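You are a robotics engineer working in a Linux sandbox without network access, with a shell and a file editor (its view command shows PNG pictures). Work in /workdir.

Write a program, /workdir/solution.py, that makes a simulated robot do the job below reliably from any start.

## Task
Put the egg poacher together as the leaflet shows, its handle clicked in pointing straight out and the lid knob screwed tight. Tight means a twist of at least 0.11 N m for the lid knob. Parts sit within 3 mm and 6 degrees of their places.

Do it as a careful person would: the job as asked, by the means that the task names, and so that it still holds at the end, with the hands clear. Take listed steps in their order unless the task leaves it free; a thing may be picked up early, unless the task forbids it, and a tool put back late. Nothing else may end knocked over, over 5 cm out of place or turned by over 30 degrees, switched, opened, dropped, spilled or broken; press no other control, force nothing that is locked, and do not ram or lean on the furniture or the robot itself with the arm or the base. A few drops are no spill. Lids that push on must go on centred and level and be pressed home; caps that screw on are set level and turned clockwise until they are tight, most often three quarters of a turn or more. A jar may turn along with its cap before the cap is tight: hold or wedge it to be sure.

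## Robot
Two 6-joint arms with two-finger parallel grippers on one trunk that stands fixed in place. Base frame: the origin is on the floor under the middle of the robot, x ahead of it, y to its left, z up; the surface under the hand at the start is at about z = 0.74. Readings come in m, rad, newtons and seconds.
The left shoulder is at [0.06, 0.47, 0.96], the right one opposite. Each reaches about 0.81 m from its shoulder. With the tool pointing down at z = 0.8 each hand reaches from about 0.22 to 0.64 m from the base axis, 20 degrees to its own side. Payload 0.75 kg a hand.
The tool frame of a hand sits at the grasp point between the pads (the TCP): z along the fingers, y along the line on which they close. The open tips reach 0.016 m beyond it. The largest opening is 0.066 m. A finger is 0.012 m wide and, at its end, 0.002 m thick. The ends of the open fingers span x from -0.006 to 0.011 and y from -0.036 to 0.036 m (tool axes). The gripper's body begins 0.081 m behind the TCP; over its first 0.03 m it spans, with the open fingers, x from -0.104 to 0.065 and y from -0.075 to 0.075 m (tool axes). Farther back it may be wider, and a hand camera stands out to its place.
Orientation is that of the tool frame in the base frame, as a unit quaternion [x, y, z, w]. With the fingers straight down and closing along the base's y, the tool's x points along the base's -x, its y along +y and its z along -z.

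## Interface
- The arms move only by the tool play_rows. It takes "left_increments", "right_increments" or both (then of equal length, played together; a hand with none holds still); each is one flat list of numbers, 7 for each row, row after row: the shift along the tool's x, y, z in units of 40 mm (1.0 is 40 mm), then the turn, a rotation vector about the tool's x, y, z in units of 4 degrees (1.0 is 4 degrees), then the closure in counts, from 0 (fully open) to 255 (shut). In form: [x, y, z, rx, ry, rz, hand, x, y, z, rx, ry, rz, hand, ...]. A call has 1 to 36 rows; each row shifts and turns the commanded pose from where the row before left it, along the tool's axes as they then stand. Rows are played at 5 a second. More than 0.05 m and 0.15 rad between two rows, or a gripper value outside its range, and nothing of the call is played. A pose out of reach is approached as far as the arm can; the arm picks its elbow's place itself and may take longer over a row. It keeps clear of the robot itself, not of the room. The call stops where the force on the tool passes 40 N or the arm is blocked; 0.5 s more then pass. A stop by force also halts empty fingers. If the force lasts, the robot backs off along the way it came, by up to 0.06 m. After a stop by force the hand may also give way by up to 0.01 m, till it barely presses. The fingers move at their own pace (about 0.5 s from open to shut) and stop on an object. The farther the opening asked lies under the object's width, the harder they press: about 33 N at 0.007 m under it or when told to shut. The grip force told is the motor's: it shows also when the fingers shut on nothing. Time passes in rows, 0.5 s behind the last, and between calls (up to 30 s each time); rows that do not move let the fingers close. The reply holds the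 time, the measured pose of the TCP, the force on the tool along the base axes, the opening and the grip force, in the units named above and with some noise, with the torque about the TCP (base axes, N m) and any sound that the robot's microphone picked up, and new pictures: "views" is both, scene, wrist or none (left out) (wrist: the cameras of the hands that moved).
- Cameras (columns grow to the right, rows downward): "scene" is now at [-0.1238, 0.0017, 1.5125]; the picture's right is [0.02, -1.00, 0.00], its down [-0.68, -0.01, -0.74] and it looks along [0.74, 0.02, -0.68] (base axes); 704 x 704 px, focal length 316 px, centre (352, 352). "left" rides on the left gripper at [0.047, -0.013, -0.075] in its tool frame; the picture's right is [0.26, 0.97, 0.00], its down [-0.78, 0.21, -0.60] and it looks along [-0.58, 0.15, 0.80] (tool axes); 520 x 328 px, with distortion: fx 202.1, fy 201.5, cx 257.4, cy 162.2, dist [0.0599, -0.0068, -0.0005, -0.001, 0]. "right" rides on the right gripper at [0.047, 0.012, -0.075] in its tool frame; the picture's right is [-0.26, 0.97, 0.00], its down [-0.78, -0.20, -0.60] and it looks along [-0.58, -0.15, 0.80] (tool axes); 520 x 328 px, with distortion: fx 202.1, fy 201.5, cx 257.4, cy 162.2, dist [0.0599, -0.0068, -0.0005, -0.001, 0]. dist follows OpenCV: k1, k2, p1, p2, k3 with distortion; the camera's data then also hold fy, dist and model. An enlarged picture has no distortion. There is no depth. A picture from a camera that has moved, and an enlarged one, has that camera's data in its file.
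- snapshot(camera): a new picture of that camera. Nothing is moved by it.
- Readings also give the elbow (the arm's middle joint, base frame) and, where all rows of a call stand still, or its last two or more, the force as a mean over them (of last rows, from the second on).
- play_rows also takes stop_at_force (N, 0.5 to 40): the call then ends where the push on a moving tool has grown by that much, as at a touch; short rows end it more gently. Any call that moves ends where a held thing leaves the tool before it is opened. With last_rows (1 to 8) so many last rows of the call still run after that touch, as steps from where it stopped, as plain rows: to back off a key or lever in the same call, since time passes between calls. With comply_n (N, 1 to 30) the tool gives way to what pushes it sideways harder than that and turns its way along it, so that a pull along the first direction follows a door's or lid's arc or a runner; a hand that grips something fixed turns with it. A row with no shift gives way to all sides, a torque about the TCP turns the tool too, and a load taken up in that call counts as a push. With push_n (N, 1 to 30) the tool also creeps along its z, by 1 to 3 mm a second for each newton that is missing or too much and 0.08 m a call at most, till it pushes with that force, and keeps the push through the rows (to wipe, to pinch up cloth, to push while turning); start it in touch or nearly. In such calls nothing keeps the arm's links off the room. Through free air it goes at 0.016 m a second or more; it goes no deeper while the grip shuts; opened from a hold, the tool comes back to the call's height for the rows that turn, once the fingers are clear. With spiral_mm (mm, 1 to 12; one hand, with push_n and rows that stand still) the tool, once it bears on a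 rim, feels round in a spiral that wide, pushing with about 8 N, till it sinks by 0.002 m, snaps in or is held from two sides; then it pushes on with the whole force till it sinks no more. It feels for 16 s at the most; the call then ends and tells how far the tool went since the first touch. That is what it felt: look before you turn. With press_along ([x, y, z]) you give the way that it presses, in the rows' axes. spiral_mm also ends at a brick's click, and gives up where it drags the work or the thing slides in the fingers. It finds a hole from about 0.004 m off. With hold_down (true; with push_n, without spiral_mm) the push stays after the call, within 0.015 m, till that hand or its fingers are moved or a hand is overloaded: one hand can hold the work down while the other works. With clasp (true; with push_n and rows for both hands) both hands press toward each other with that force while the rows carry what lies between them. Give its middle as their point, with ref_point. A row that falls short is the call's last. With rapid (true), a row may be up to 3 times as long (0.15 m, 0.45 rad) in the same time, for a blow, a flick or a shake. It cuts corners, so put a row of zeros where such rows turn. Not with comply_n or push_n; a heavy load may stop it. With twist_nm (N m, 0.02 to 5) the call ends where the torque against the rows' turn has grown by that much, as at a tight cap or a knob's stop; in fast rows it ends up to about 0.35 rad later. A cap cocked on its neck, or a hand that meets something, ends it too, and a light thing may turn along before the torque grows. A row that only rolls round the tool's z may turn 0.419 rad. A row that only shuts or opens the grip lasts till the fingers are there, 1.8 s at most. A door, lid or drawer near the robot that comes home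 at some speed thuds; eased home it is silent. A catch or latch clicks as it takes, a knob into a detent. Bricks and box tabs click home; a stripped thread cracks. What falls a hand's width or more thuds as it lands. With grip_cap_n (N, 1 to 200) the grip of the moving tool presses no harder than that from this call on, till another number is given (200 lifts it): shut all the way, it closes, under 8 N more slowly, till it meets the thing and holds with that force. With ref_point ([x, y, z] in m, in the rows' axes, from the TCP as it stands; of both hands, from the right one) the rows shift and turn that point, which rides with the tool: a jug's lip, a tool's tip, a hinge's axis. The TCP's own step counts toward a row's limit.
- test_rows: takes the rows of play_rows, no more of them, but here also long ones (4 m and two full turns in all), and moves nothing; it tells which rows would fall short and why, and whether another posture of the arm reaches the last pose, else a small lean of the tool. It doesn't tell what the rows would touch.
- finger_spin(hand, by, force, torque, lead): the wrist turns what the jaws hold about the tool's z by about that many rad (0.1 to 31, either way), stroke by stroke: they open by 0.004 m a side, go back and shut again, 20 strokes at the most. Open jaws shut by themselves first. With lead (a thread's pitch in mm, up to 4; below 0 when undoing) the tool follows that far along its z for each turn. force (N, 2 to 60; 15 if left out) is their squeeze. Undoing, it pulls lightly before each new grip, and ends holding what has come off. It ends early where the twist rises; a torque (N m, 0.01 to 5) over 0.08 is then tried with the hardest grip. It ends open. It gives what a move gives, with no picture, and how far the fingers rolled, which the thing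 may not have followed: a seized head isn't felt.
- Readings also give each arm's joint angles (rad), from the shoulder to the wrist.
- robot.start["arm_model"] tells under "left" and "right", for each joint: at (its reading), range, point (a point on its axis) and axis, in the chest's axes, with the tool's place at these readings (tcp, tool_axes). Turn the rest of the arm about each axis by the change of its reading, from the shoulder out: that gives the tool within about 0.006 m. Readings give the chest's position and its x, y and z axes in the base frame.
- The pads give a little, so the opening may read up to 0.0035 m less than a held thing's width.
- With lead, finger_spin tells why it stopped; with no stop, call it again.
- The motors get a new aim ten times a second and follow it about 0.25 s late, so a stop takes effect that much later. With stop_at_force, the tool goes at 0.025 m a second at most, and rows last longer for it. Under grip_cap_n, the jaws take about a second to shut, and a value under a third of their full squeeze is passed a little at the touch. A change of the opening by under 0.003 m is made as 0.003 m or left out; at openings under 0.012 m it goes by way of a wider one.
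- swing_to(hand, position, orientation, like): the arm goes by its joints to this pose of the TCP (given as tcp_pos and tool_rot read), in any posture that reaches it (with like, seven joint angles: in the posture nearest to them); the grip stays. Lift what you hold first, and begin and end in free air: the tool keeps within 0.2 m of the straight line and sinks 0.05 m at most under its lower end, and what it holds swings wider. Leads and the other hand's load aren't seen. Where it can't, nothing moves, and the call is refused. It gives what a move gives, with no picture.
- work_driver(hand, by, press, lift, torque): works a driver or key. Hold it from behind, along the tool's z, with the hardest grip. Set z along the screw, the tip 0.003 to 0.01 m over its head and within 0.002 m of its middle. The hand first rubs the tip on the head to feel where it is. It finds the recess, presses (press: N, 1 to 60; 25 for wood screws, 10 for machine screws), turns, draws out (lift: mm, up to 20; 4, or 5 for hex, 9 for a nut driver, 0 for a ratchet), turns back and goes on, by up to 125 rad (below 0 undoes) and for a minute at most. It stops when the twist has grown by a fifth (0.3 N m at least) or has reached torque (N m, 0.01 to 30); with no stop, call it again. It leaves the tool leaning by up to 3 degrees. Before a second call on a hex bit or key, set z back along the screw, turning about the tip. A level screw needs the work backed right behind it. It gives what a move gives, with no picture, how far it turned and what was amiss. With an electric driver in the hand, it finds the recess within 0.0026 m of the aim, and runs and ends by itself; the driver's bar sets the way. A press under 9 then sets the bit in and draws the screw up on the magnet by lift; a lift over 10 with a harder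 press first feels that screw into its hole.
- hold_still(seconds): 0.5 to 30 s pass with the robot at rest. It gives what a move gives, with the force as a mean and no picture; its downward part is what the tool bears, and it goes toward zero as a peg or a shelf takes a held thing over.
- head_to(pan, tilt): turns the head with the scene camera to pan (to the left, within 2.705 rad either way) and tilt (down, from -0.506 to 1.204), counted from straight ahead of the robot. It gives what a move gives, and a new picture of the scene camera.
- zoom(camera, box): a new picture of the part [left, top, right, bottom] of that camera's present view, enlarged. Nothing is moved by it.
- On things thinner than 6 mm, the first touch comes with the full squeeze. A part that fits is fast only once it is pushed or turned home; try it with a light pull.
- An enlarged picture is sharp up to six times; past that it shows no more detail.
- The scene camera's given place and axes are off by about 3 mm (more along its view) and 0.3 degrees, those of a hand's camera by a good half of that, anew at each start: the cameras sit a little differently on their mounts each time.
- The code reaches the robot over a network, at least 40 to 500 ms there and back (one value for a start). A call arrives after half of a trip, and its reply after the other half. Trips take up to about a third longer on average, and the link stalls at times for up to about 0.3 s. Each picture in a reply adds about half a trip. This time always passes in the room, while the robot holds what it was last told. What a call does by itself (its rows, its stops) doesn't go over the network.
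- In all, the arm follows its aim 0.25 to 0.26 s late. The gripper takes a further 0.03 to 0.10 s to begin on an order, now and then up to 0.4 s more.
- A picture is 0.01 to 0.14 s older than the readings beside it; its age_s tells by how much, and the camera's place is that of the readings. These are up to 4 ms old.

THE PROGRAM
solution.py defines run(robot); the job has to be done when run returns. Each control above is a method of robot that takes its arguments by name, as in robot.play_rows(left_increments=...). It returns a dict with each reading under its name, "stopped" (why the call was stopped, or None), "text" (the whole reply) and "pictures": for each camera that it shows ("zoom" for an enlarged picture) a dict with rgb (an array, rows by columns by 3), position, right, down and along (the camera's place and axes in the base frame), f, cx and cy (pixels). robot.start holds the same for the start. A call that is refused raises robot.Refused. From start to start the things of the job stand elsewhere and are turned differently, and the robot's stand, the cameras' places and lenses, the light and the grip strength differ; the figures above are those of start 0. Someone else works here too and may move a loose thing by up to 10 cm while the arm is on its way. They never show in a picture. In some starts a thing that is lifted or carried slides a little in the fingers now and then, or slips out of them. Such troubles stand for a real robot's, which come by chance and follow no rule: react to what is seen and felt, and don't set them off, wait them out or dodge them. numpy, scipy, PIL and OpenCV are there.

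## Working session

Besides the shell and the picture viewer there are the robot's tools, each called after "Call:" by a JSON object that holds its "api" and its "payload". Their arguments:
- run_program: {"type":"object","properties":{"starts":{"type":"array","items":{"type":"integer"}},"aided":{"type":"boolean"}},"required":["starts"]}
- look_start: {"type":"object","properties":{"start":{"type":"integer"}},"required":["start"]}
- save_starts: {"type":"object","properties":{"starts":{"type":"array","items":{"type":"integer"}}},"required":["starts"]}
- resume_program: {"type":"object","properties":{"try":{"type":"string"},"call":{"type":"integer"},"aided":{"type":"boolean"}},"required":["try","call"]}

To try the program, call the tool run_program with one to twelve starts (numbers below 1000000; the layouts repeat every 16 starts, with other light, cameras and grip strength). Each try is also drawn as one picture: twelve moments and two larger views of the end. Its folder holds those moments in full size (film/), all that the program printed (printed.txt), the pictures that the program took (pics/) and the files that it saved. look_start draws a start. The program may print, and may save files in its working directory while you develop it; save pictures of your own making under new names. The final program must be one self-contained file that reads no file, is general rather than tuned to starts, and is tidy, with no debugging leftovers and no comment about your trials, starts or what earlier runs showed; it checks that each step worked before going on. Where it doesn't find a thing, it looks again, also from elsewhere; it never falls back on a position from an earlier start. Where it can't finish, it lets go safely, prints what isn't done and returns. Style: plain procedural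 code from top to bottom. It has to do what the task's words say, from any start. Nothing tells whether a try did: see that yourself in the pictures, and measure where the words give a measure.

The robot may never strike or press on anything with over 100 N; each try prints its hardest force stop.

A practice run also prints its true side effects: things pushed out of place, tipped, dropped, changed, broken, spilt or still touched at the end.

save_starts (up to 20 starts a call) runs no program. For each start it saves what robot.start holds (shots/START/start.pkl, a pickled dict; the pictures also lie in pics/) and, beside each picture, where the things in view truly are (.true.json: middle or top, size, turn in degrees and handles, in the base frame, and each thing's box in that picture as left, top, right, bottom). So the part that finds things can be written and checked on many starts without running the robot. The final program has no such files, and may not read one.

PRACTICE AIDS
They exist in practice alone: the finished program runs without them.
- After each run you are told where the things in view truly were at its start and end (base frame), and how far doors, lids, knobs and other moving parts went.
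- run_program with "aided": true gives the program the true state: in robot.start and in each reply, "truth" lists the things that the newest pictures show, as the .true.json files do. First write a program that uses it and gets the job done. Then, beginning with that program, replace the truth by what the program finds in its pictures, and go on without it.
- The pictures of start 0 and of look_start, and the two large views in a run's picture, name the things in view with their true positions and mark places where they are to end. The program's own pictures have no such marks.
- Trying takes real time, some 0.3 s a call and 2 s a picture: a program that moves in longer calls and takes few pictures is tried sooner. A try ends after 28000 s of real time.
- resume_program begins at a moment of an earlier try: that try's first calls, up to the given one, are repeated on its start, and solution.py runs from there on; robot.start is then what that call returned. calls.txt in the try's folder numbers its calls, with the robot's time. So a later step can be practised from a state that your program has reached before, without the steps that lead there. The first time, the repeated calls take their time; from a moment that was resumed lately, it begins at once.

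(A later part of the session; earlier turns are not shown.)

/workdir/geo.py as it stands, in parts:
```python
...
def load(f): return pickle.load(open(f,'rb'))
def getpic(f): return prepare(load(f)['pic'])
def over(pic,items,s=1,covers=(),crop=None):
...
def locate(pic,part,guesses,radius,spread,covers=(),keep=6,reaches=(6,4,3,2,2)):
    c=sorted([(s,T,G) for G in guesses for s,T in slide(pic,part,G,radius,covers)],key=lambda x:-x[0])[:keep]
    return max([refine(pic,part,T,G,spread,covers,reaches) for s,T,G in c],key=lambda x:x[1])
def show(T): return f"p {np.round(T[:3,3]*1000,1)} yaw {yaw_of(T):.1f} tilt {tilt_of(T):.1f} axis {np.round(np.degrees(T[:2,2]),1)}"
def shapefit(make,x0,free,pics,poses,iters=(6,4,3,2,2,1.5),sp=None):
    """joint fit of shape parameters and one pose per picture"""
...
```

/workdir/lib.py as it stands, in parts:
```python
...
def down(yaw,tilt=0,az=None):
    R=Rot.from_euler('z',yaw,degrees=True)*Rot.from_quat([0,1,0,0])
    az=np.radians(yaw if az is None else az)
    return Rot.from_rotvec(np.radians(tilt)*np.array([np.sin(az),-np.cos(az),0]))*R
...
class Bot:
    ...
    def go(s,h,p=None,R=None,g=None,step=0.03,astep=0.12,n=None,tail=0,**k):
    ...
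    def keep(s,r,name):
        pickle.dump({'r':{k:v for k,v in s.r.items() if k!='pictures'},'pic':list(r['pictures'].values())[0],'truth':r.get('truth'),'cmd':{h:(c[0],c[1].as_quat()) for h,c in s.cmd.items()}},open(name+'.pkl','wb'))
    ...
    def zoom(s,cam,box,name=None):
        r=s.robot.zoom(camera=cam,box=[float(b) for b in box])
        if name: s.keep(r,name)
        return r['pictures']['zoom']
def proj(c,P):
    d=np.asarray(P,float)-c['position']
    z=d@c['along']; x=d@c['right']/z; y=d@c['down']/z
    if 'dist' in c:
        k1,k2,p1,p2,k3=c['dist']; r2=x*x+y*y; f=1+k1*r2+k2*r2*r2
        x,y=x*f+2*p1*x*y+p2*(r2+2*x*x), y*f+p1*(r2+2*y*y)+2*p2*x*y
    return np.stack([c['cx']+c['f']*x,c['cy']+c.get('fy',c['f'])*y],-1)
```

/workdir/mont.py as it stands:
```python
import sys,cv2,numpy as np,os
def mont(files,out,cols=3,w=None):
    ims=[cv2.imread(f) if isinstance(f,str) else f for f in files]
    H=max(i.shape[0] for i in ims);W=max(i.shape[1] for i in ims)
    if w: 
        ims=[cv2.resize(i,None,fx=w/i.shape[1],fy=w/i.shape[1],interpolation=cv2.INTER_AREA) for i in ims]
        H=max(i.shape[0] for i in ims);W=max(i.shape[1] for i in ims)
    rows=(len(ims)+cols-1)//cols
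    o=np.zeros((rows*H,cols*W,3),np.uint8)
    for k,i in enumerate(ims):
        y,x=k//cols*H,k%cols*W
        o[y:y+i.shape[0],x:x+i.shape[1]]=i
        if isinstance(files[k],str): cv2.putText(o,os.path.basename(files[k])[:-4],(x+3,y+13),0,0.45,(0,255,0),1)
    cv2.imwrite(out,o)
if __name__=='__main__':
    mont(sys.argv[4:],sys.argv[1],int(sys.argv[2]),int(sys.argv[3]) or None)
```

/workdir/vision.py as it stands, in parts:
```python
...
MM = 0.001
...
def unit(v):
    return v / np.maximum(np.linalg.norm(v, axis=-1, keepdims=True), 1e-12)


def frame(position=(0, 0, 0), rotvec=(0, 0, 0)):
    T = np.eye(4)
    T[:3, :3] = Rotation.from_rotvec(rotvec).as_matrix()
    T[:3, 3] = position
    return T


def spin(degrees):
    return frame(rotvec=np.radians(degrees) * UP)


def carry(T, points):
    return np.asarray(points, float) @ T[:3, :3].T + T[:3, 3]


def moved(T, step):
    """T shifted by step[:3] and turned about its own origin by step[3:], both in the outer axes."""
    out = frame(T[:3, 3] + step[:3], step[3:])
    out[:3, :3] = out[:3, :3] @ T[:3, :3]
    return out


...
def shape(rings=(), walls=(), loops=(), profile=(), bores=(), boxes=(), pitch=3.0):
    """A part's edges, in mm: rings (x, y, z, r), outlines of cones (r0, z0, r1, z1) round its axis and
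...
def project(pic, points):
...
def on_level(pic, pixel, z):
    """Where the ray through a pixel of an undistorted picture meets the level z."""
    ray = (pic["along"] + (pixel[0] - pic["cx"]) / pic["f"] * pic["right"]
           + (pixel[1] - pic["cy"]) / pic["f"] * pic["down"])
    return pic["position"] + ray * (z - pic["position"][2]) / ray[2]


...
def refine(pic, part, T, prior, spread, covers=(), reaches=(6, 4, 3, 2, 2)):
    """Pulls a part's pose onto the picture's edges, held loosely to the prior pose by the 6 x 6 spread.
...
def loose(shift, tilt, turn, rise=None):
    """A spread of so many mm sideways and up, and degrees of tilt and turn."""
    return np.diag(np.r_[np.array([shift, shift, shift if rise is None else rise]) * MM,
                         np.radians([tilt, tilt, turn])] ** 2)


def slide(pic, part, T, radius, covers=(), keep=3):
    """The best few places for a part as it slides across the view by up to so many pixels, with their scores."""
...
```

View /workdir/pics/m.png

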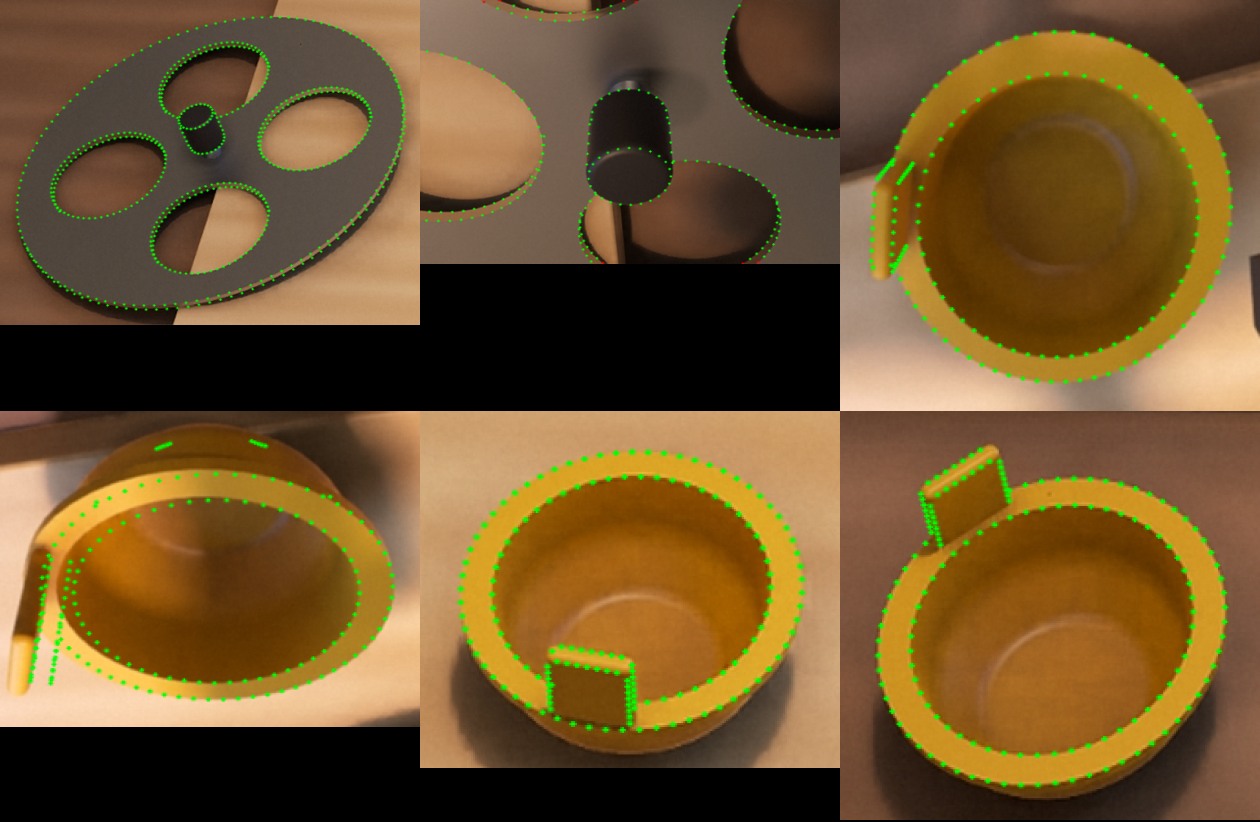

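```bash
cd /workdir; cat > g2.py <<'EOF'
from geo import *
def deep(pic,T,ds=(-.012,-.006,0,.006,.012)):
    s=unit(T[:3,3]-pic['position']); return [moved(T,np.r_[s*d,0,0,0]) for d in ds]
def cup(x):
    a,b,w,h=x['t0'],x['t1'],x['tw'],x['h']
    return shape(rings=[(0,0,h,31.5),(0,0,h,x['ri']),(0,0,x['z0'],x['r0']),(0,0,x['z1'],x['r1'])],
      loops=[[(r,-w,h),(r,-w,43.7),(r,w,43.7),(r,w,h)] for r in (a,b)],boxes=[[(a,-w,h),(b,w,44)]],
      profile=[(0,0),(x['r0'],x['z0']),(x['r1'],x['z1']),(27,h-2),(31.5,h-2),(31.5,h),(0,h)])
x=dict(h=27,ri=25.7,r0=21,z0=2,r1=26,z1=10,t0=28,t1=31,tw=8)
pics=[getpic(f) for f in ('runs/004_start0/poaching_cup4.pkl','runs/006_start0/cup_a.pkl','runs/006_start0/cup_b.pkl','runs/004_start0/poaching_cup1.pkl','runs/004_start0/poaching_cup2.pkl')]
poses=[]
for p,(c,y) in zip(pics,[([.403,-.134,.752],-114)]*3+[([.426,.056,.752],170),([.325,.166,.74],41)]):
    T,s,n=locate(p,cup(x),deep(p,frame(c)@spin(y)),70,loose(15,3,2),reaches=(14,10,6,4,3,2)); poses.append(T); print(show(T),s,n)
x,poses=shapefit(cup,x,['h','ri','r0','r1','t0','t1','tw'],pics,poses,iters=(6,4,3,2,2))
for T in poses: print(show(T))
ims=[over(p,[(cup(x),T)],crop=20) for p,T in list(zip(pics,poses))[1:4]]
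def pan(x):
    w=x['lw']; zl=x['zl']; zb=x['zb']
    return shape(rings=[(0,0,57.5,102.4),(0,0,57.5,x['ri']),(0,0,x['zs'],x['rl']),(0,0,x['zs'],x['ri']),(0,0,x['zo'],102.4),(x['hx'],0,zl,x['hr'])],
      walls=[(102.5,x['zo'],102.5,57)],
      loops=[[(102,-w,z),(128.5,-w,z),(128.5,w,z),(102,w,z)] for z in (zl,zb)],boxes=[[(100,-w,zb),(128.5,w,zl)]],
      profile=[(0,0),(90,0),(97,10),(97,x['zo']-2),(102.5,x['zo']),(102.5,57.5),(x['ri'],57.5),(x['ri'],x['zs']),(x['rl'],x['zs']),(x['rl'],4),(0,4)])
x=dict(ri=99.5,rl=93,zs=44,zo=42,lw=10,zl=40,zb=28,hx=117,hr=6)
pics=[getpic(f) for f in ('runs/004_start0/poacher_pan9.pkl','runs/005_start0/cal_r9.pkl','runs/006_start0/lug_a.pkl','runs/006_start0/lug_b.pkl')]
poses=[]
for p in pics:
    T,s,n=locate(p,pan(x),deep(p,frame([.59,-.075,.752])@spin(-90)),70,loose(15,3,2),reaches=(14,10,6,4,3,2)); poses.append(T); print(show(T),s,n)
x,poses=shapefit(pan,x,list(x),pics,poses,iters=(14,12,10,8,6,4,3,2,2))
for T in poses: print(show(T))
mont(ims,'pics/m2.png',3,400)
mont([over(p,[(pan(x),T)],crop=20) for p,T in list(zip(pics,poses))],'pics/m.png',2,640)
EOF
python3 g2.py
```

```text
p [ 395.8 -125.9  750.7] yaw -115.4 tilt 0.2 axis [ 0.2 -0.1] 0.7752988151770454 188
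p [ 400.7 -125.1  756.1] yaw -113.6 tilt 2.6 axis [-0.9 -2.5] 0.7686275355897865 153
p [ 398.6 -127.6  755.9] yaw -111.9 tilt 2.8 axis [-0.7 -2.7] 0.6791145953445048 190
p [418.8  64.7 751.4] yaw 170.7 tilt 0.9 axis [ 0.6 -0.7] 0.7487177543163639 184
p [316.9 174.6 741.6] yaw 41.1 tilt 0.3 axis [ 0.1 -0.3] 0.7793278238792746 177
{'h': '27.02±0.22', 'ri': '25.69±0.04', 'r0': '20.03±0.22', 'r1': '24.80±0.16', 't0': '27.11±0.09', 't1': '30.40±0.08', 'tw': '7.84±0.08'}
p [ 395.5 -125.8  751.1] yaw -112.9 tilt 0.3 axis [ 0.1 -0.3]
p [ 400.7 -125.1  756. ] yaw -115.9 tilt 2.6 axis [-0.9 -2.4]
p [ 398.4 -127.6  756. ] yaw -115.3 tilt 2.9 axis [-0.7 -2.8]
p [418.3  64.5 752.1] yaw 170.5 tilt 0.3 axis [ 0.2 -0.2]
p [316.2 174.4 742.6] yaw 42.0 tilt 0.3 axis [ 0.2 -0.2]
p [587.  -66.5 745.2] yaw -90.0 tilt 1.3 axis [ 1.  -0.8] 0.5458570606732014 528
p [592.  -66.1 756.2] yaw -89.5 tilt 2.6 axis [-1.3 -2.3] 0.5904214310159892 419
p [592.1 -63.6 741.2] yaw -90.5 tilt 1.9 axis [-0.4  1.9] 0.5079492833184106 120
p [589.3 -71.  759.6] yaw -89.2 tilt 3.5 axis [-3.  -1.7] 0.3876997155512008 134
{'ri': '100.00±0.11', 'rl': '93.73±0.11', 'zs': '42.48±0.16', 'zo': '39.23±0.23', 'lw': '9.61±0.10', 'zl': '39.44±0.45', 'zb': '29.51±0.52', 'hx': '118.28±0.15', 'hr': '6.19±0.10'}
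p [595.6 -67.8 737.5] yaw -90.3 tilt 0.4 axis [ 0.2 -0.3]
p [592.6 -65.7 756.4] yaw -90.4 tilt 2.5 axis [-1.1 -2.2]
p [593.  -69.1 747.3] yaw -90.6 tilt 4.3 axis [-3.   3.1]
p [591.6 -70.4 763.5] yaw -91.1 tilt 8.2 axis [-8.  -1.7]
```

View /workdir/pics/m.png

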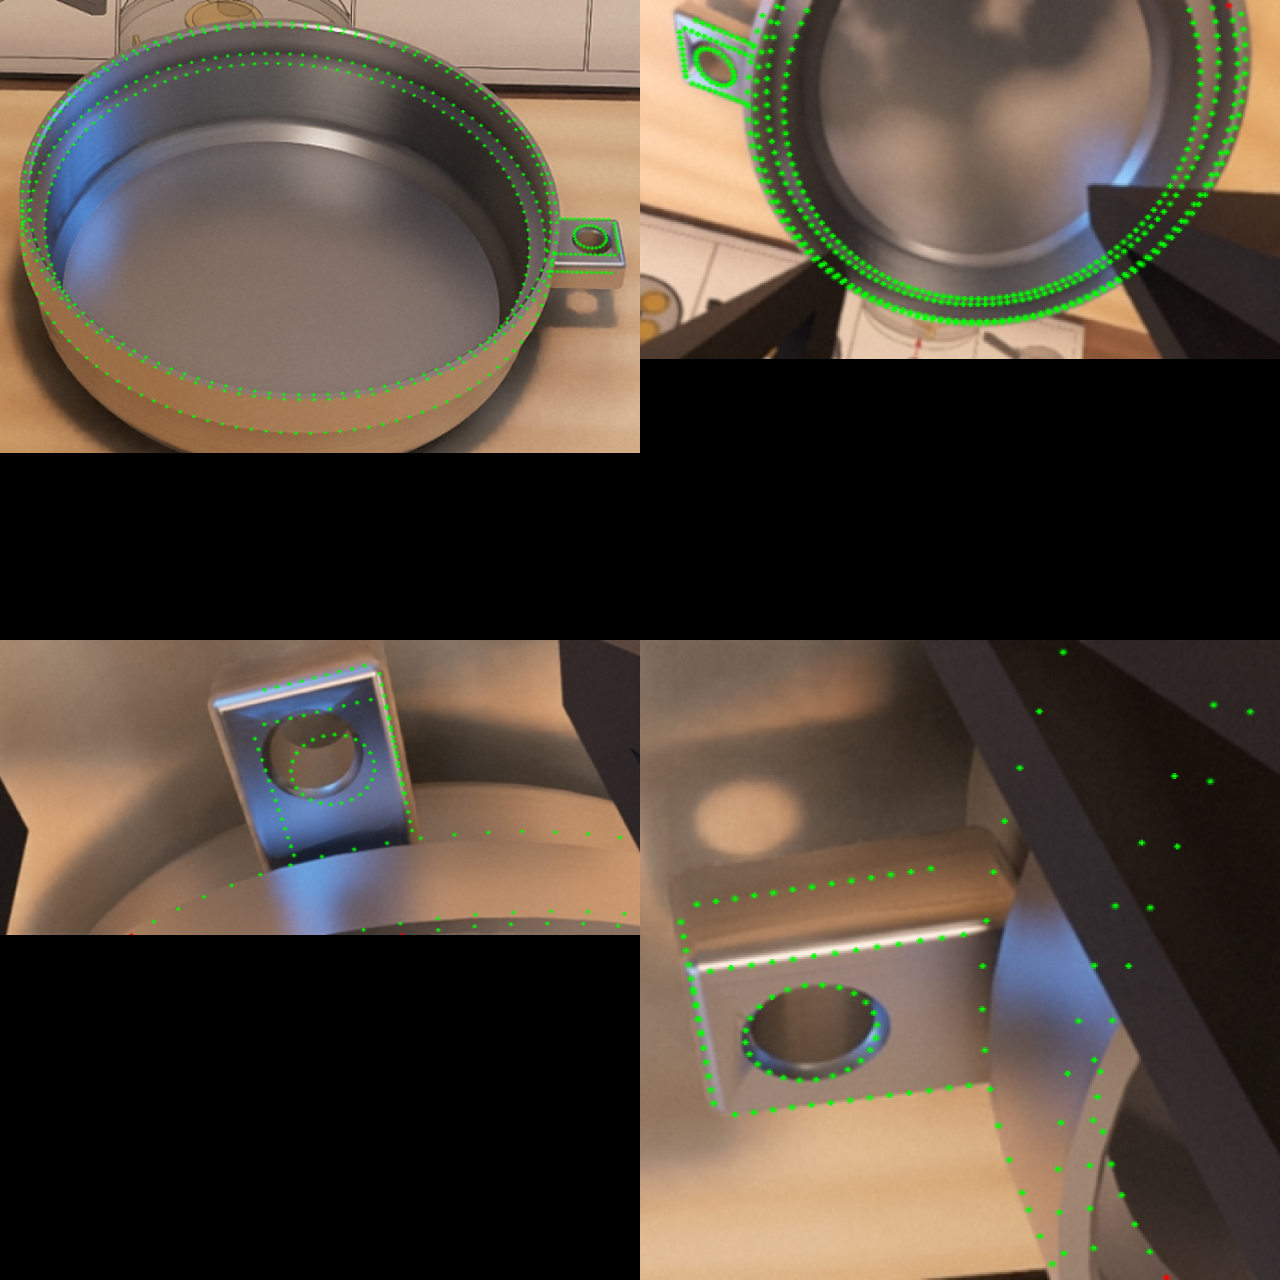

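View /workdir/pics/m2.png

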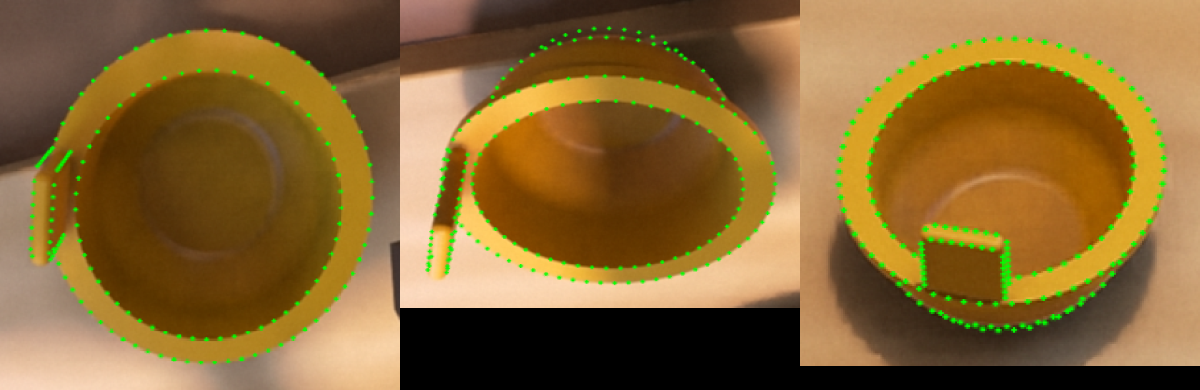

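```bash
cd /workdir; cat > g3.py <<'EOF'
from geo import *
p=getpic('runs/004_start0/poacher_pan9.pkl')
im=np.ascontiguousarray(p['rgb'][:,:,::-1])
def crop(x0,y0,w,h,s):
    c=cv2.resize(im[y0:y0+h,x0:x0+w],None,fx=s,fy=s,interpolation=cv2.INTER_CUBIC)
    for y in range(y0-y0%10+10,y0+h,10): cv2.line(c,(0,int((y-y0+.5)*s)),(8,int((y-y0+.5)*s)),(0,255,0)); cv2.putText(c,str(y),(10,int((y-y0+.5)*s)+4),0,.35,(0,255,0))
    for x in range(x0-x0%20+20,x0+w,20): cv2.line(c,(int((x-x0+.5)*s),0),(int((x-x0+.5)*s),8),(0,255,0)); cv2.putText(c,str(x),(int((x-x0+.5)*s)-8,18),0,.35,(0,255,0))
    return c
cv2.imwrite('pics/m.png',np.hstack([crop(280,140,50,150,4),crop(280,450,50,150,4),crop(520,300,120,150,4),crop(40,260,80,150,4)]))
print({k:v for k,v in p.items() if k in('position','f','cx','cy')})
EOF
python3 g3.py
```

```text
{'position': array([-0.1238,  0.0017,  1.5125]), 'f': 2471.7, 'cx': 98.6, 'cy': 212.0}
```

View /workdir/pics/m.png

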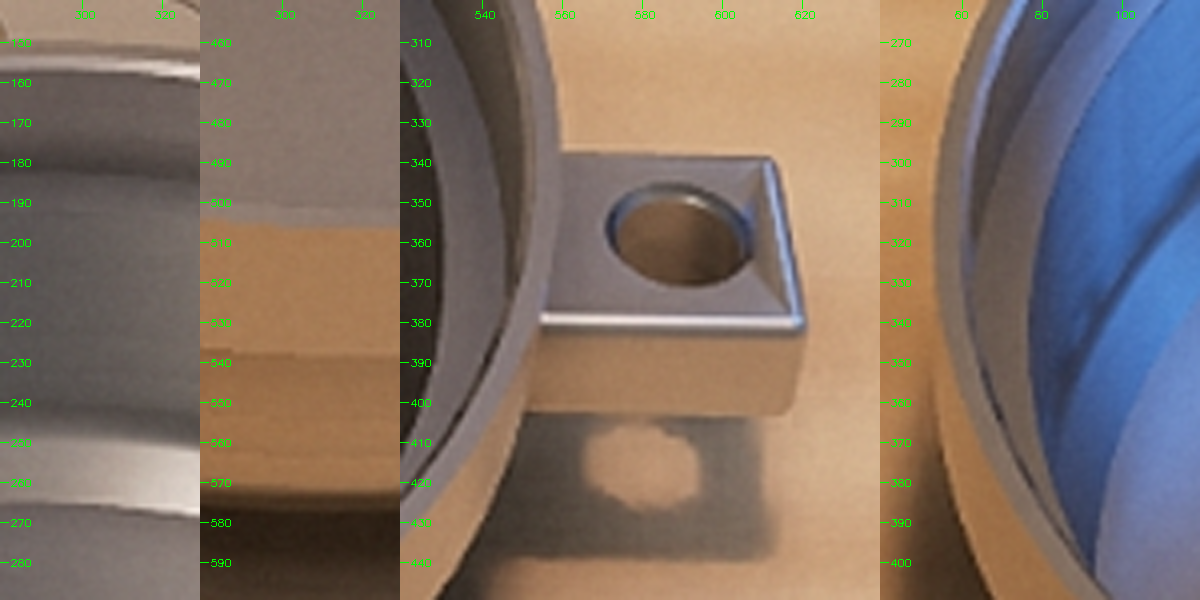

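```bash
cd /workdir; cat > g3.py <<'EOF'
from geo import *
from scipy.optimize import least_squares
p=getpic('runs/004_start0/poacher_pan9.pkl')
obs=np.array([(300,150.3),(300,505.5),(53.5,312),(559,335)])
a=np.linspace(0,2*np.pi,7200); ring=np.c_[.1025*np.cos(a),.1025*np.sin(a),0*a+.058]
def res(c):
    u=project(p,ring+c); return np.linalg.norm(u[None]-obs[:,None],axis=2).min(1)
c=least_squares(res,[.584,-.067,.75],diff_step=1e-3).x; print(c,res(c))
T=frame(c)@spin(-90)
T,s,n=refine(p,shape(rings=[(0,0,58,102.5)]),T,T,loose(5,.2,.01),reaches=(3,2,2,1.5)); print(show(T),s)
def lev(u,z): return np.round(carry(np.linalg.inv(T),on_level(p,u,T[2,3]+z*MM))*1000,1)
def rz(u,r):
    zs=np.arange(-5,70,.1); e=[abs(np.hypot(*lev(u,z)[:2])-r) for z in zs]; return zs[np.argmin(e)].round(1)
print('inner',[np.hypot(*lev(u,58)[:2]).round(1) for u in ((300,155),(300,157),(300,500.5),(60,312),(63,312),(551,335))])
print('ledge z',rz((300,181.5),99),'inner r',[np.hypot(*lev(u,rz((300,181.5),99))[:2]).round(1) for u in ((300,191),(76.5,330),(530.5,355),(546.5,352))])
print('outer step z',rz((300,537.5),102.5), 'bottom', [(r,rz((300,572.5),r)) for r in (90,93,96)])
print('floor',[(z,[np.hypot(*lev(u,z)[:2]).round(1) for u in ((300,266),(92.5,390))]) for z in (2,3,4,5,6)],[(z,[np.hypot(*lev(u,z)[:2]).round(1) for u in ((300,248),(84,378))]) for z in (6,8,10,12)])
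for z in (36,38,40,42): print(z,[lev(u,z)[:2] for u in ((612,338),(621,381),(571,356),(608,360),(588,345.5),(591,371))])
for z in (22,24,26,28): print(z,lev((617,403),z))
EOF
python3 g3.py
```

```text
[ 0.59238492 -0.06772223  0.74185608] [0.66045887 0.52496188 0.39938638 0.36643621]
p [590.4 -67.4 743.7] yaw -90.0 tilt 0.1 axis [ 0.1 -0.1] 0.841026362784561
inner [np.float64(98.7), np.float64(97.4), np.float64(99.5), np.float64(99.6), np.float64(98.4), np.float64(99.4)]
ledge z 42.3 inner r [np.float64(92.7), np.float64(93.2), np.float64(93.1), np.float64(99.7)]
outer step z 40.2 bottom [(90, np.float64(4.2)), (93, np.float64(7.8)), (96, np.float64(11.4))]
floor [(2, [np.float64(87.4), np.float64(87.1)]), (3, [np.float64(86.3), np.float64(87.0)]), (4, [np.float64(85.3), np.float64(86.9)]), (5, [np.float64(84.2), np.float64(86.7)]), (6, [np.float64(83.2), np.float64(86.7)])] [(6, [np.float64(94.9), np.float64(91.1)]), (8, [np.float64(92.8), np.float64(90.8)]), (10, [np.float64(90.6), np.float64(90.6)]), (12, [np.float64(88.5), np.float64(90.3)])]
36 [array([129.2,  11.1]), array([129.6, -13.5]), array([111. ,   0.3]), array([125.9,  -1.6]), array([118.7,   6.6]), array([118.1,  -8.1])]
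38 [array([128.7,   9.1]), array([129.1, -15.4]), array([110.5,  -1.6]), array([125.4,  -3.6]), array([118.2,   4.6]), array([117.6, -10. ])]
40 [array([128.1,   7.2]), array([128.6, -17.3]), array([110. ,  -3.6]), array([124.8,  -5.5]), array([117.7,   2.6]), array([117.1, -11.9])]
42 [array([127.6,   5.2]), array([128. , -19.2]), array([109.5,  -5.5]), array([124.3,  -7.5]), array([117.2,   0.7]), array([116.6, -13.8])]
22 [130.1 -12.6  22.2]
24 [129.6 -14.5  24.2]
26 [129.1 -16.4  26.2]
28 [128.5 -18.3  28.2]
```

```bash
cd /workdir
cat > solution.py <<'EOF'
import sys; sys.path.insert(0,'/workdir')
from lib import *
def run(robot):
    b=Bot(robot)
    b.go('left',[0.22,0.55,1.05],down(0))
    b.go('right',[0.22,-0.58,1.05],down(0))
    r=robot.head_to(pan=-0.1,tilt=0.86); b.keep(r,'scene'); sc=r['pictures']['scene']
    def box(P,m=0):
        u=proj(sc,P); c=(u.min(0)+u.max(0))/2; w=(u.max(0)-u.min(0)).max()/2+m
        return [c[0]-w,c[1]-w,c[0]+w,c[1]+w]
    b.zoom('scene',box([[x,y,.75] for x in(.24,.85) for y in (-.68,.50)]),'over')
    for i,t in enumerate(r['truth']):
        k=t['name'].split()[-1]
        if k not in('insert','cup','lid','knob','handle','pan'): continue
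        b.zoom('scene',box([t['centre']],58),k+str(i))
EOF
```

```text
(no output)
```

Call:
{"api": "run_program", "payload": {"starts": [0,2,4,5,6,9,10,11], "aided": true}}

```text
start 0: the program ran to its end; ended at 15 s after 12 calls; force stops 0; side effects: none; picture: runs/007_start0/film.png
truly, at the start (base frame, m): poacher insert middle [0.562, 0.318, 0.766], turned -122.0 degrees; poaching cup middle [0.426, 0.056, 0.774], turned 170.0 degrees; poaching cup middle [0.325, 0.166, 0.762], turned 41.0 degrees; poaching cup middle [0.33, -0.002, 0.762], turned 60.0 degrees; poaching cup middle [0.403, -0.134, 0.774], turned -114.0 degrees; glass poacher lid middle [0.683, -0.492, 0.782], turned -144.0 degrees; lid knob middle [0.373, -0.246, 0.757], turned -115.0 degrees; pan handle middle [0.425, -0.388, 0.775], turned -90.0 degrees; beech pastry board middle [0.55, -0.12, 0.756], turned -90.0 degrees; poacher pan middle [0.59, -0.088, 0.781], turned -90.0 degrees
truly, at the end (base frame, m): poacher insert middle [0.562, 0.318, 0.766], turned -122.0 degrees; poaching cup middle [0.426, 0.056, 0.774], turned 170.0 degrees; poaching cup middle [0.325, 0.166, 0.762], turned 41.0 degrees; poaching cup middle [0.33, -0.002, 0.762], turned 60.0 degrees; poaching cup middle [0.403, -0.134, 0.774], turned -114.0 degrees; glass poacher lid middle [0.683, -0.492, 0.782], turned -144.0 degrees; lid knob middle [0.373, -0.246, 0.757], turned -115.0 degrees; pan handle middle [0.425, -0.388, 0.775], turned -90.0 degrees; pepper pot middle [0.305, -0.805, 0.773], turned -90.0 degrees; salt pot middle [0.305, -0.885, 0.773], turned -90.0 degrees
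left t 3.8 to [0.22 0.55 1.05] err mm [-2.1 -0.2 -5.9] deg [-1.   0.5 -0.1] None F [-0.1, 0.0, -3.4] op 0.066 []
right t 7.5 to [ 0.22 -0.58  1.05] err mm [-2.2  1.2 -4. ] deg [0.8 0.  0.1] None F [-2.6, 1.8, -2.6] op 0.066 []

start 2: the program ran to its end; ended at 12 s after 12 calls; force stops 0; side effects: none; picture: runs/007_start2/film.png
truly, at the start (base frame, m): poacher insert middle [0.655, 0.273, 0.766], turned -10.0 degrees; poaching cup middle [0.339, 0.29, 0.762], turned 103.0 degrees; poaching cup middle [0.458, 0.333, 0.766], turned -52.0 degrees; poaching cup middle [0.328, -0.163, 0.762], turned 82.0 degrees; poaching cup middle [0.353, 0.033, 0.762], turned -143.0 degrees; glass poacher lid middle [0.6, -0.44, 0.785], turned -90.0 degrees; lid knob middle [0.505, -0.247, 0.766], turned 117.0 degrees; pan handle middle [0.425, -0.388, 0.775], turned -90.0 degrees; beech pastry board middle [0.55, -0.12, 0.756], turned -90.0 degrees; poacher pan middle [0.59, -0.088, 0.781], turned -90.0 degrees
truly, at the end (base frame, m): poacher insert middle [0.655, 0.273, 0.766], turned -10.0 degrees; poaching cup middle [0.339, 0.29, 0.762], turned 103.0 degrees; poaching cup middle [0.458, 0.333, 0.766], turned -52.0 degrees; poaching cup middle [0.328, -0.163, 0.762], turned 82.0 degrees; poaching cup middle [0.353, 0.033, 0.762], turned -143.0 degrees; glass poacher lid middle [0.6, -0.44, 0.785], turned -90.0 degrees; lid knob middle [0.505, -0.247, 0.766], turned 117.0 degrees; pan handle middle [0.425, -0.388, 0.775], turned -90.0 degrees; pepper pot middle [0.305, -0.805, 0.773], turned -90.0 degrees; salt pot middle [0.305, -0.885, 0.773], turned -90.0 degrees
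left t 3.4 to [0.22 0.55 1.05] err mm [-0.1 -1.7 -3.6] deg [-0.9  0.1  0.3] None F [-2.6, -1.3, -2.6] op 0.066 []
right t 7.7 to [ 0.22 -0.58  1.05] err mm [-5.8  2.6 -7.6] deg [1.4 0.5 0. ] None F [-3.8, 2.0, -2.1] op 0.066 []

start 4: the program ran to its end; ended at 13 s after 12 calls; force stops 0; side effects: none; picture: runs/007_start4/film.png
truly, at the start (base frame, m): poacher insert middle [0.574, 0.191, 0.766], turned 68.0 degrees; poaching cup middle [0.372, 0.206, 0.767], turned 167.0 degrees; poaching cup middle [0.344, 0.004, 0.762], turned -96.0 degrees; poaching cup middle [0.432, -0.078, 0.774], turned 87.0 degrees; poaching cup middle [0.328, -0.223, 0.762], turned 96.0 degrees; glass poacher lid middle [0.667, -0.557, 0.782], turned 85.0 degrees; lid knob middle [0.337, -0.392, 0.754], turned -31.0 degrees; pan handle middle [0.425, -0.438, 0.775], turned -90.0 degrees; beech pastry board middle [0.55, -0.17, 0.756], turned -90.0 degrees; poacher pan middle [0.59, -0.138, 0.781], turned -90.0 degrees
truly, at the end (base frame, m): poacher insert middle [0.574, 0.191, 0.766], turned 68.0 degrees; poaching cup middle [0.372, 0.206, 0.767], turned 167.0 degrees; poaching cup middle [0.344, 0.004, 0.762], turned -96.0 degrees; poaching cup middle [0.432, -0.078, 0.774], turned 87.0 degrees; poaching cup middle [0.328, -0.223, 0.762], turned 96.0 degrees; glass poacher lid middle [0.667, -0.557, 0.782], turned 85.0 degrees; lid knob middle [0.337, -0.392, 0.754], turned -31.0 degrees; pan handle middle [0.425, -0.438, 0.775], turned -90.0 degrees; pepper pot middle [0.305, -0.855, 0.773], turned -90.0 degrees
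left t 4.3 to [0.22 0.55 1.05] err mm [-2.7 -0.7 -5.7] deg [-1.1  0.1 -0.1] None F [-2.7, -1.7, -3.2] op 0.066 []
right t 7.4 to [ 0.22 -0.58  1.05] err mm [ 0.1  1.8 -2.3] deg [0.7 0.2 0.1] None F [2.3, -1.6, -1.1] op 0.066 []

start 5: the program ran to its end; ended at 15 s after 12 calls; force stops 0; side effects: none; picture: runs/007_start5/film.png
truly, at the start (base frame, m): poacher insert middle [0.639, 0.143, 0.766], turned 92.0 degrees; poaching cup middle [0.383, -0.138, 0.762], turned -28.0 degrees; poaching cup middle [0.388, 0.191, 0.762], turned -85.0 degrees; poaching cup middle [0.411, 0.034, 0.762], turned 149.0 degrees; poaching cup middle [0.411, -0.26, 0.762], turned -6.0 degrees; glass poacher lid middle [0.687, -0.604, 0.784], turned 112.0 degrees; lid knob middle [0.419, -0.418, 0.754], turned -102.0 degrees; pan handle middle [0.475, -0.488, 0.775], turned -90.0 degrees; beech pastry board middle [0.6, -0.22, 0.756], turned -90.0 degrees; poacher pan middle [0.64, -0.188, 0.781], turned -90.0 degrees
truly, at the end (base frame, m): poacher insert middle [0.639, 0.143, 0.766], turned 92.0 degrees; poaching cup middle [0.383, -0.138, 0.762], turned -28.0 degrees; poaching cup middle [0.388, 0.191, 0.762], turned -85.0 degrees; poaching cup middle [0.411, 0.034, 0.762], turned 149.0 degrees; poaching cup middle [0.411, -0.26, 0.762], turned -6.0 degrees; glass poacher lid middle [0.687, -0.604, 0.784], turned 112.0 degrees; lid knob middle [0.419, -0.418, 0.754], turned -102.0 degrees; pan handle middle [0.475, -0.488, 0.775], turned -90.0 degrees; pepper pot middle [0.355, -0.905, 0.773], turned -90.0 degrees
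left t 4.5 to [0.22 0.55 1.05] err mm [-1.4 -2.1 -5. ] deg [-1.1 -0.1  0. ] None F [-1.4, -1.7, -2.9] op 0.0659 []
right t 7.6 to [ 0.22 -0.58  1.05] err mm [ 2.1 -0.1 -1.6] deg [ 0.5 -0.3 -0.1] None F [2.3, -2.1, 0.8] op 0.0659 []

start 6: the program ran to its end; ended at 14 s after 12 calls; force stops 0; side effects: none; picture: runs/007_start6/film.png
truly, at the start (base frame, m): poacher insert middle [0.648, 0.272, 0.766], turned 81.0 degrees; poaching cup middle [0.454, 0.36, 0.774], turned -48.0 degrees; poaching cup middle [0.37, 0.204, 0.767], turned 99.0 degrees; poaching cup middle [0.431, -0.176, 0.774], turned -36.0 degrees; poaching cup middle [0.354, -0.058, 0.762], turned -60.0 degrees; glass poacher lid middle [0.644, -0.475, 0.783], turned -117.0 degrees; lid knob middle [0.364, -0.27, 0.754], turned -167.0 degrees; pan handle middle [0.425, -0.338, 0.775], turned -90.0 degrees; beech pastry board middle [0.55, -0.07, 0.756], turned -90.0 degrees; poacher pan middle [0.59, -0.038, 0.781], turned -90.0 degrees
truly, at the end (base frame, m): poacher insert middle [0.648, 0.272, 0.766], turned 81.0 degrees; poaching cup middle [0.454, 0.36, 0.774], turned -48.0 degrees; poaching cup middle [0.37, 0.204, 0.767], turned 99.0 degrees; poaching cup middle [0.431, -0.176, 0.774], turned -36.0 degrees; poaching cup middle [0.354, -0.058, 0.762], turned -60.0 degrees; glass poacher lid middle [0.644, -0.475, 0.783], turned -117.0 degrees; lid knob middle [0.364, -0.27, 0.754], turned -167.0 degrees; pan handle middle [0.425, -0.338, 0.775], turned -90.0 degrees; pepper pot middle [0.305, -0.755, 0.773], turned -90.0 degrees; salt pot middle [0.305, -0.835, 0.773], turned -90.0 degrees
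left t 3.3 to [0.22 0.55 1.05] err mm [-1.5 -1.6 -1.4] deg [-0.8  0.   0.1] None F [-1.5, 0.5, 0.1] op 0.066 []
right t 7.4 to [ 0.22 -0.58  1.05] err mm [-2.1  2.5 -5.1] deg [ 1.  -0.1  0. ] None F [-2.2, 1.7, -3.0] op 0.066 []

start 9: the program ran to its end; ended at 14 s after 12 calls; force stops 0; side effects: none; picture: runs/007_start9/film.png
truly, at the start (base frame, m): poacher insert middle [0.615, 0.231, 0.766], turned -98.0 degrees; poaching cup middle [0.432, 0.215, 0.774], turned 0.0 degrees; poaching cup middle [0.35, 0.184, 0.762], turned -95.0 degrees; poaching cup middle [0.329, 0.027, 0.762], turned -71.0 degrees; poaching cup middle [0.37, -0.136, 0.767], turned -123.0 degrees; glass poacher lid middle [0.567, -0.479, 0.785], turned -7.0 degrees; lid knob middle [0.342, -0.307, 0.754], turned -106.0 degrees; pan handle middle [0.425, -0.438, 0.775], turned -90.0 degrees; beech pastry board middle [0.55, -0.17, 0.756], turned -90.0 degrees; poacher pan middle [0.59, -0.138, 0.781], turned -90.0 degrees
truly, at the end (base frame, m): poacher insert middle [0.615, 0.231, 0.766], turned -98.0 degrees; poaching cup middle [0.432, 0.215, 0.774], turned 0.0 degrees; poaching cup middle [0.35, 0.184, 0.762], turned -95.0 degrees; poaching cup middle [0.329, 0.027, 0.762], turned -71.0 degrees; poaching cup middle [0.37, -0.136, 0.767], turned -123.0 degrees; glass poacher lid middle [0.567, -0.479, 0.785], turned -7.0 degrees; lid knob middle [0.342, -0.307, 0.754], turned -106.0 degrees; pan handle middle [0.425, -0.438, 0.775], turned -90.0 degrees; pepper pot middle [0.305, -0.855, 0.773], turned -90.0 degrees
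left t 3.9 to [0.22 0.55 1.05] err mm [-2.  -1.3 -2.4] deg [-1.1 -0.3 -0.1] None F [-1.2, -0.4, 0.7] op 0.0659 []
right t 7.8 to [ 0.22 -0.58  1.05] err mm [-1.7  0.8 -5.9] deg [1.  0.1 0.1] None F [-3.0, 1.8, -4.8] op 0.0659 []

start 10: the program ran to its end; ended at 14 s after 12 calls; force stops 0; side effects: none; picture: runs/007_start10/film.png
truly, at the start (base frame, m): poacher insert middle [0.637, 0.258, 0.766], turned -92.0 degrees; poaching cup middle [0.342, 0.28, 0.762], turned 90.0 degrees; poaching cup middle [0.346, -0.018, 0.762], turned -5.0 degrees; poaching cup middle [0.428, 0.176, 0.774], turned -145.0 degrees; poaching cup middle [0.432, -0.029, 0.774], turned 180.0 degrees; glass poacher lid middle [0.696, -0.466, 0.784], turned -95.0 degrees; lid knob middle [0.419, -0.137, 0.766], turned 98.0 degrees; pan handle middle [0.425, -0.388, 0.775], turned -90.0 degrees; poacher pan middle [0.59, -0.088, 0.781], turned -90.0 degrees; beech pastry board middle [0.55, -0.12, 0.756], turned -90.0 degrees
truly, at the end (base frame, m): poacher insert middle [0.637, 0.258, 0.766], turned -92.0 degrees; poaching cup middle [0.342, 0.28, 0.762], turned 90.0 degrees; poaching cup middle [0.346, -0.018, 0.762], turned -5.0 degrees; poaching cup middle [0.428, 0.176, 0.774], turned -145.0 degrees; poaching cup middle [0.432, -0.029, 0.774], turned 180.0 degrees; glass poacher lid middle [0.696, -0.466, 0.784], turned -95.0 degrees; lid knob middle [0.419, -0.137, 0.766], turned 98.0 degrees; pan handle middle [0.425, -0.388, 0.775], turned -90.0 degrees; pepper pot middle [0.305, -0.805, 0.773], turned -90.0 degrees; salt pot middle [0.305, -0.885, 0.773], turned -90.0 degrees
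left t 3.6 to [0.22 0.55 1.05] err mm [-0.8 -1.1 -2.6] deg [-0.9  0.   0.2] None F [-1.1, -1.1, -2.0] op 0.066 []
right t 7.7 to [ 0.22 -0.58  1.05] err mm [-2.7  2.9 -5.4] deg [1.3 0.5 0.2] None F [-2.9, 0.9, -3.5] op 0.066 []

start 11: the program ran to its end; ended at 15 s after 12 calls; force stops 0; side effects: none; picture: runs/007_start11/film.png
truly, at the start (base frame, m): poacher insert middle [0.629, 0.301, 0.766], turned 12.0 degrees; poaching cup middle [0.337, 0.099, 0.762], turned -47.0 degrees; poaching cup middle [0.372, 0.243, 0.767], turned -66.0 degrees; poaching cup middle [0.43, -0.087, 0.774], turned -148.0 degrees; poaching cup middle [0.336, -0.1, 0.762], turned -13.0 degrees; glass poacher lid middle [0.642, -0.448, 0.784], turned 135.0 degrees; lid knob middle [0.342, -0.254, 0.754], turned -112.0 degrees; pan handle middle [0.425, -0.338, 0.775], turned -90.0 degrees; beech pastry board middle [0.55, -0.07, 0.756], turned -90.0 degrees; poacher pan middle [0.59, -0.038, 0.781], turned -90.0 degrees
truly, at the end (base frame, m): poacher insert middle [0.629, 0.301, 0.766], turned 12.0 degrees; poaching cup middle [0.337, 0.099, 0.762], turned -47.0 degrees; poaching cup middle [0.372, 0.243, 0.767], turned -66.0 degrees; poaching cup middle [0.43, -0.087, 0.774], turned -148.0 degrees; poaching cup middle [0.336, -0.1, 0.762], turned -13.0 degrees; glass poacher lid middle [0.642, -0.448, 0.784], turned 135.0 degrees; lid knob middle [0.342, -0.254, 0.754], turned -112.0 degrees; pan handle middle [0.425, -0.338, 0.775], turned -90.0 degrees; pepper pot middle [0.305, -0.755, 0.773], turned -90.0 degrees; salt pot middle [0.305, -0.835, 0.773], turned -90.0 degrees
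left t 3.7 to [0.22 0.55 1.05] err mm [-2.5 -2.1 -2.1] deg [-0.9  0.2  0.3] None F [-2.0, -1.0, 0.1] op 0.0661 []
right t 8.2 to [ 0.22 -0.58  1.05] err mm [-3.9  2.2 -5.8] deg [ 1.3 -0.1  0. ] None F [-2.1, 1.6, -2.2] op 0.0661 []
```

```bash
cd /workdir
cat > g4.py <<'EOF'
from geo import *
import glob
ims=[]
for s in (2,9,10,5):
    p=load(glob.glob(f'runs/007_start{s}/lid*.pkl')[0])['pic']; ims.append(np.ascontiguousarray(p['rgb'][130:570,100:620,::-1]))
mont(ims,'pics/m.png',2)
mont([np.ascontiguousarray(load(f'runs/007_start{s}/over.pkl')['pic']['rgb'][150:560,:,::-1]) for s in (5,6)],'pics/m2.png',2)
EOF
python3 g4.py
```

```text
(no output)
```

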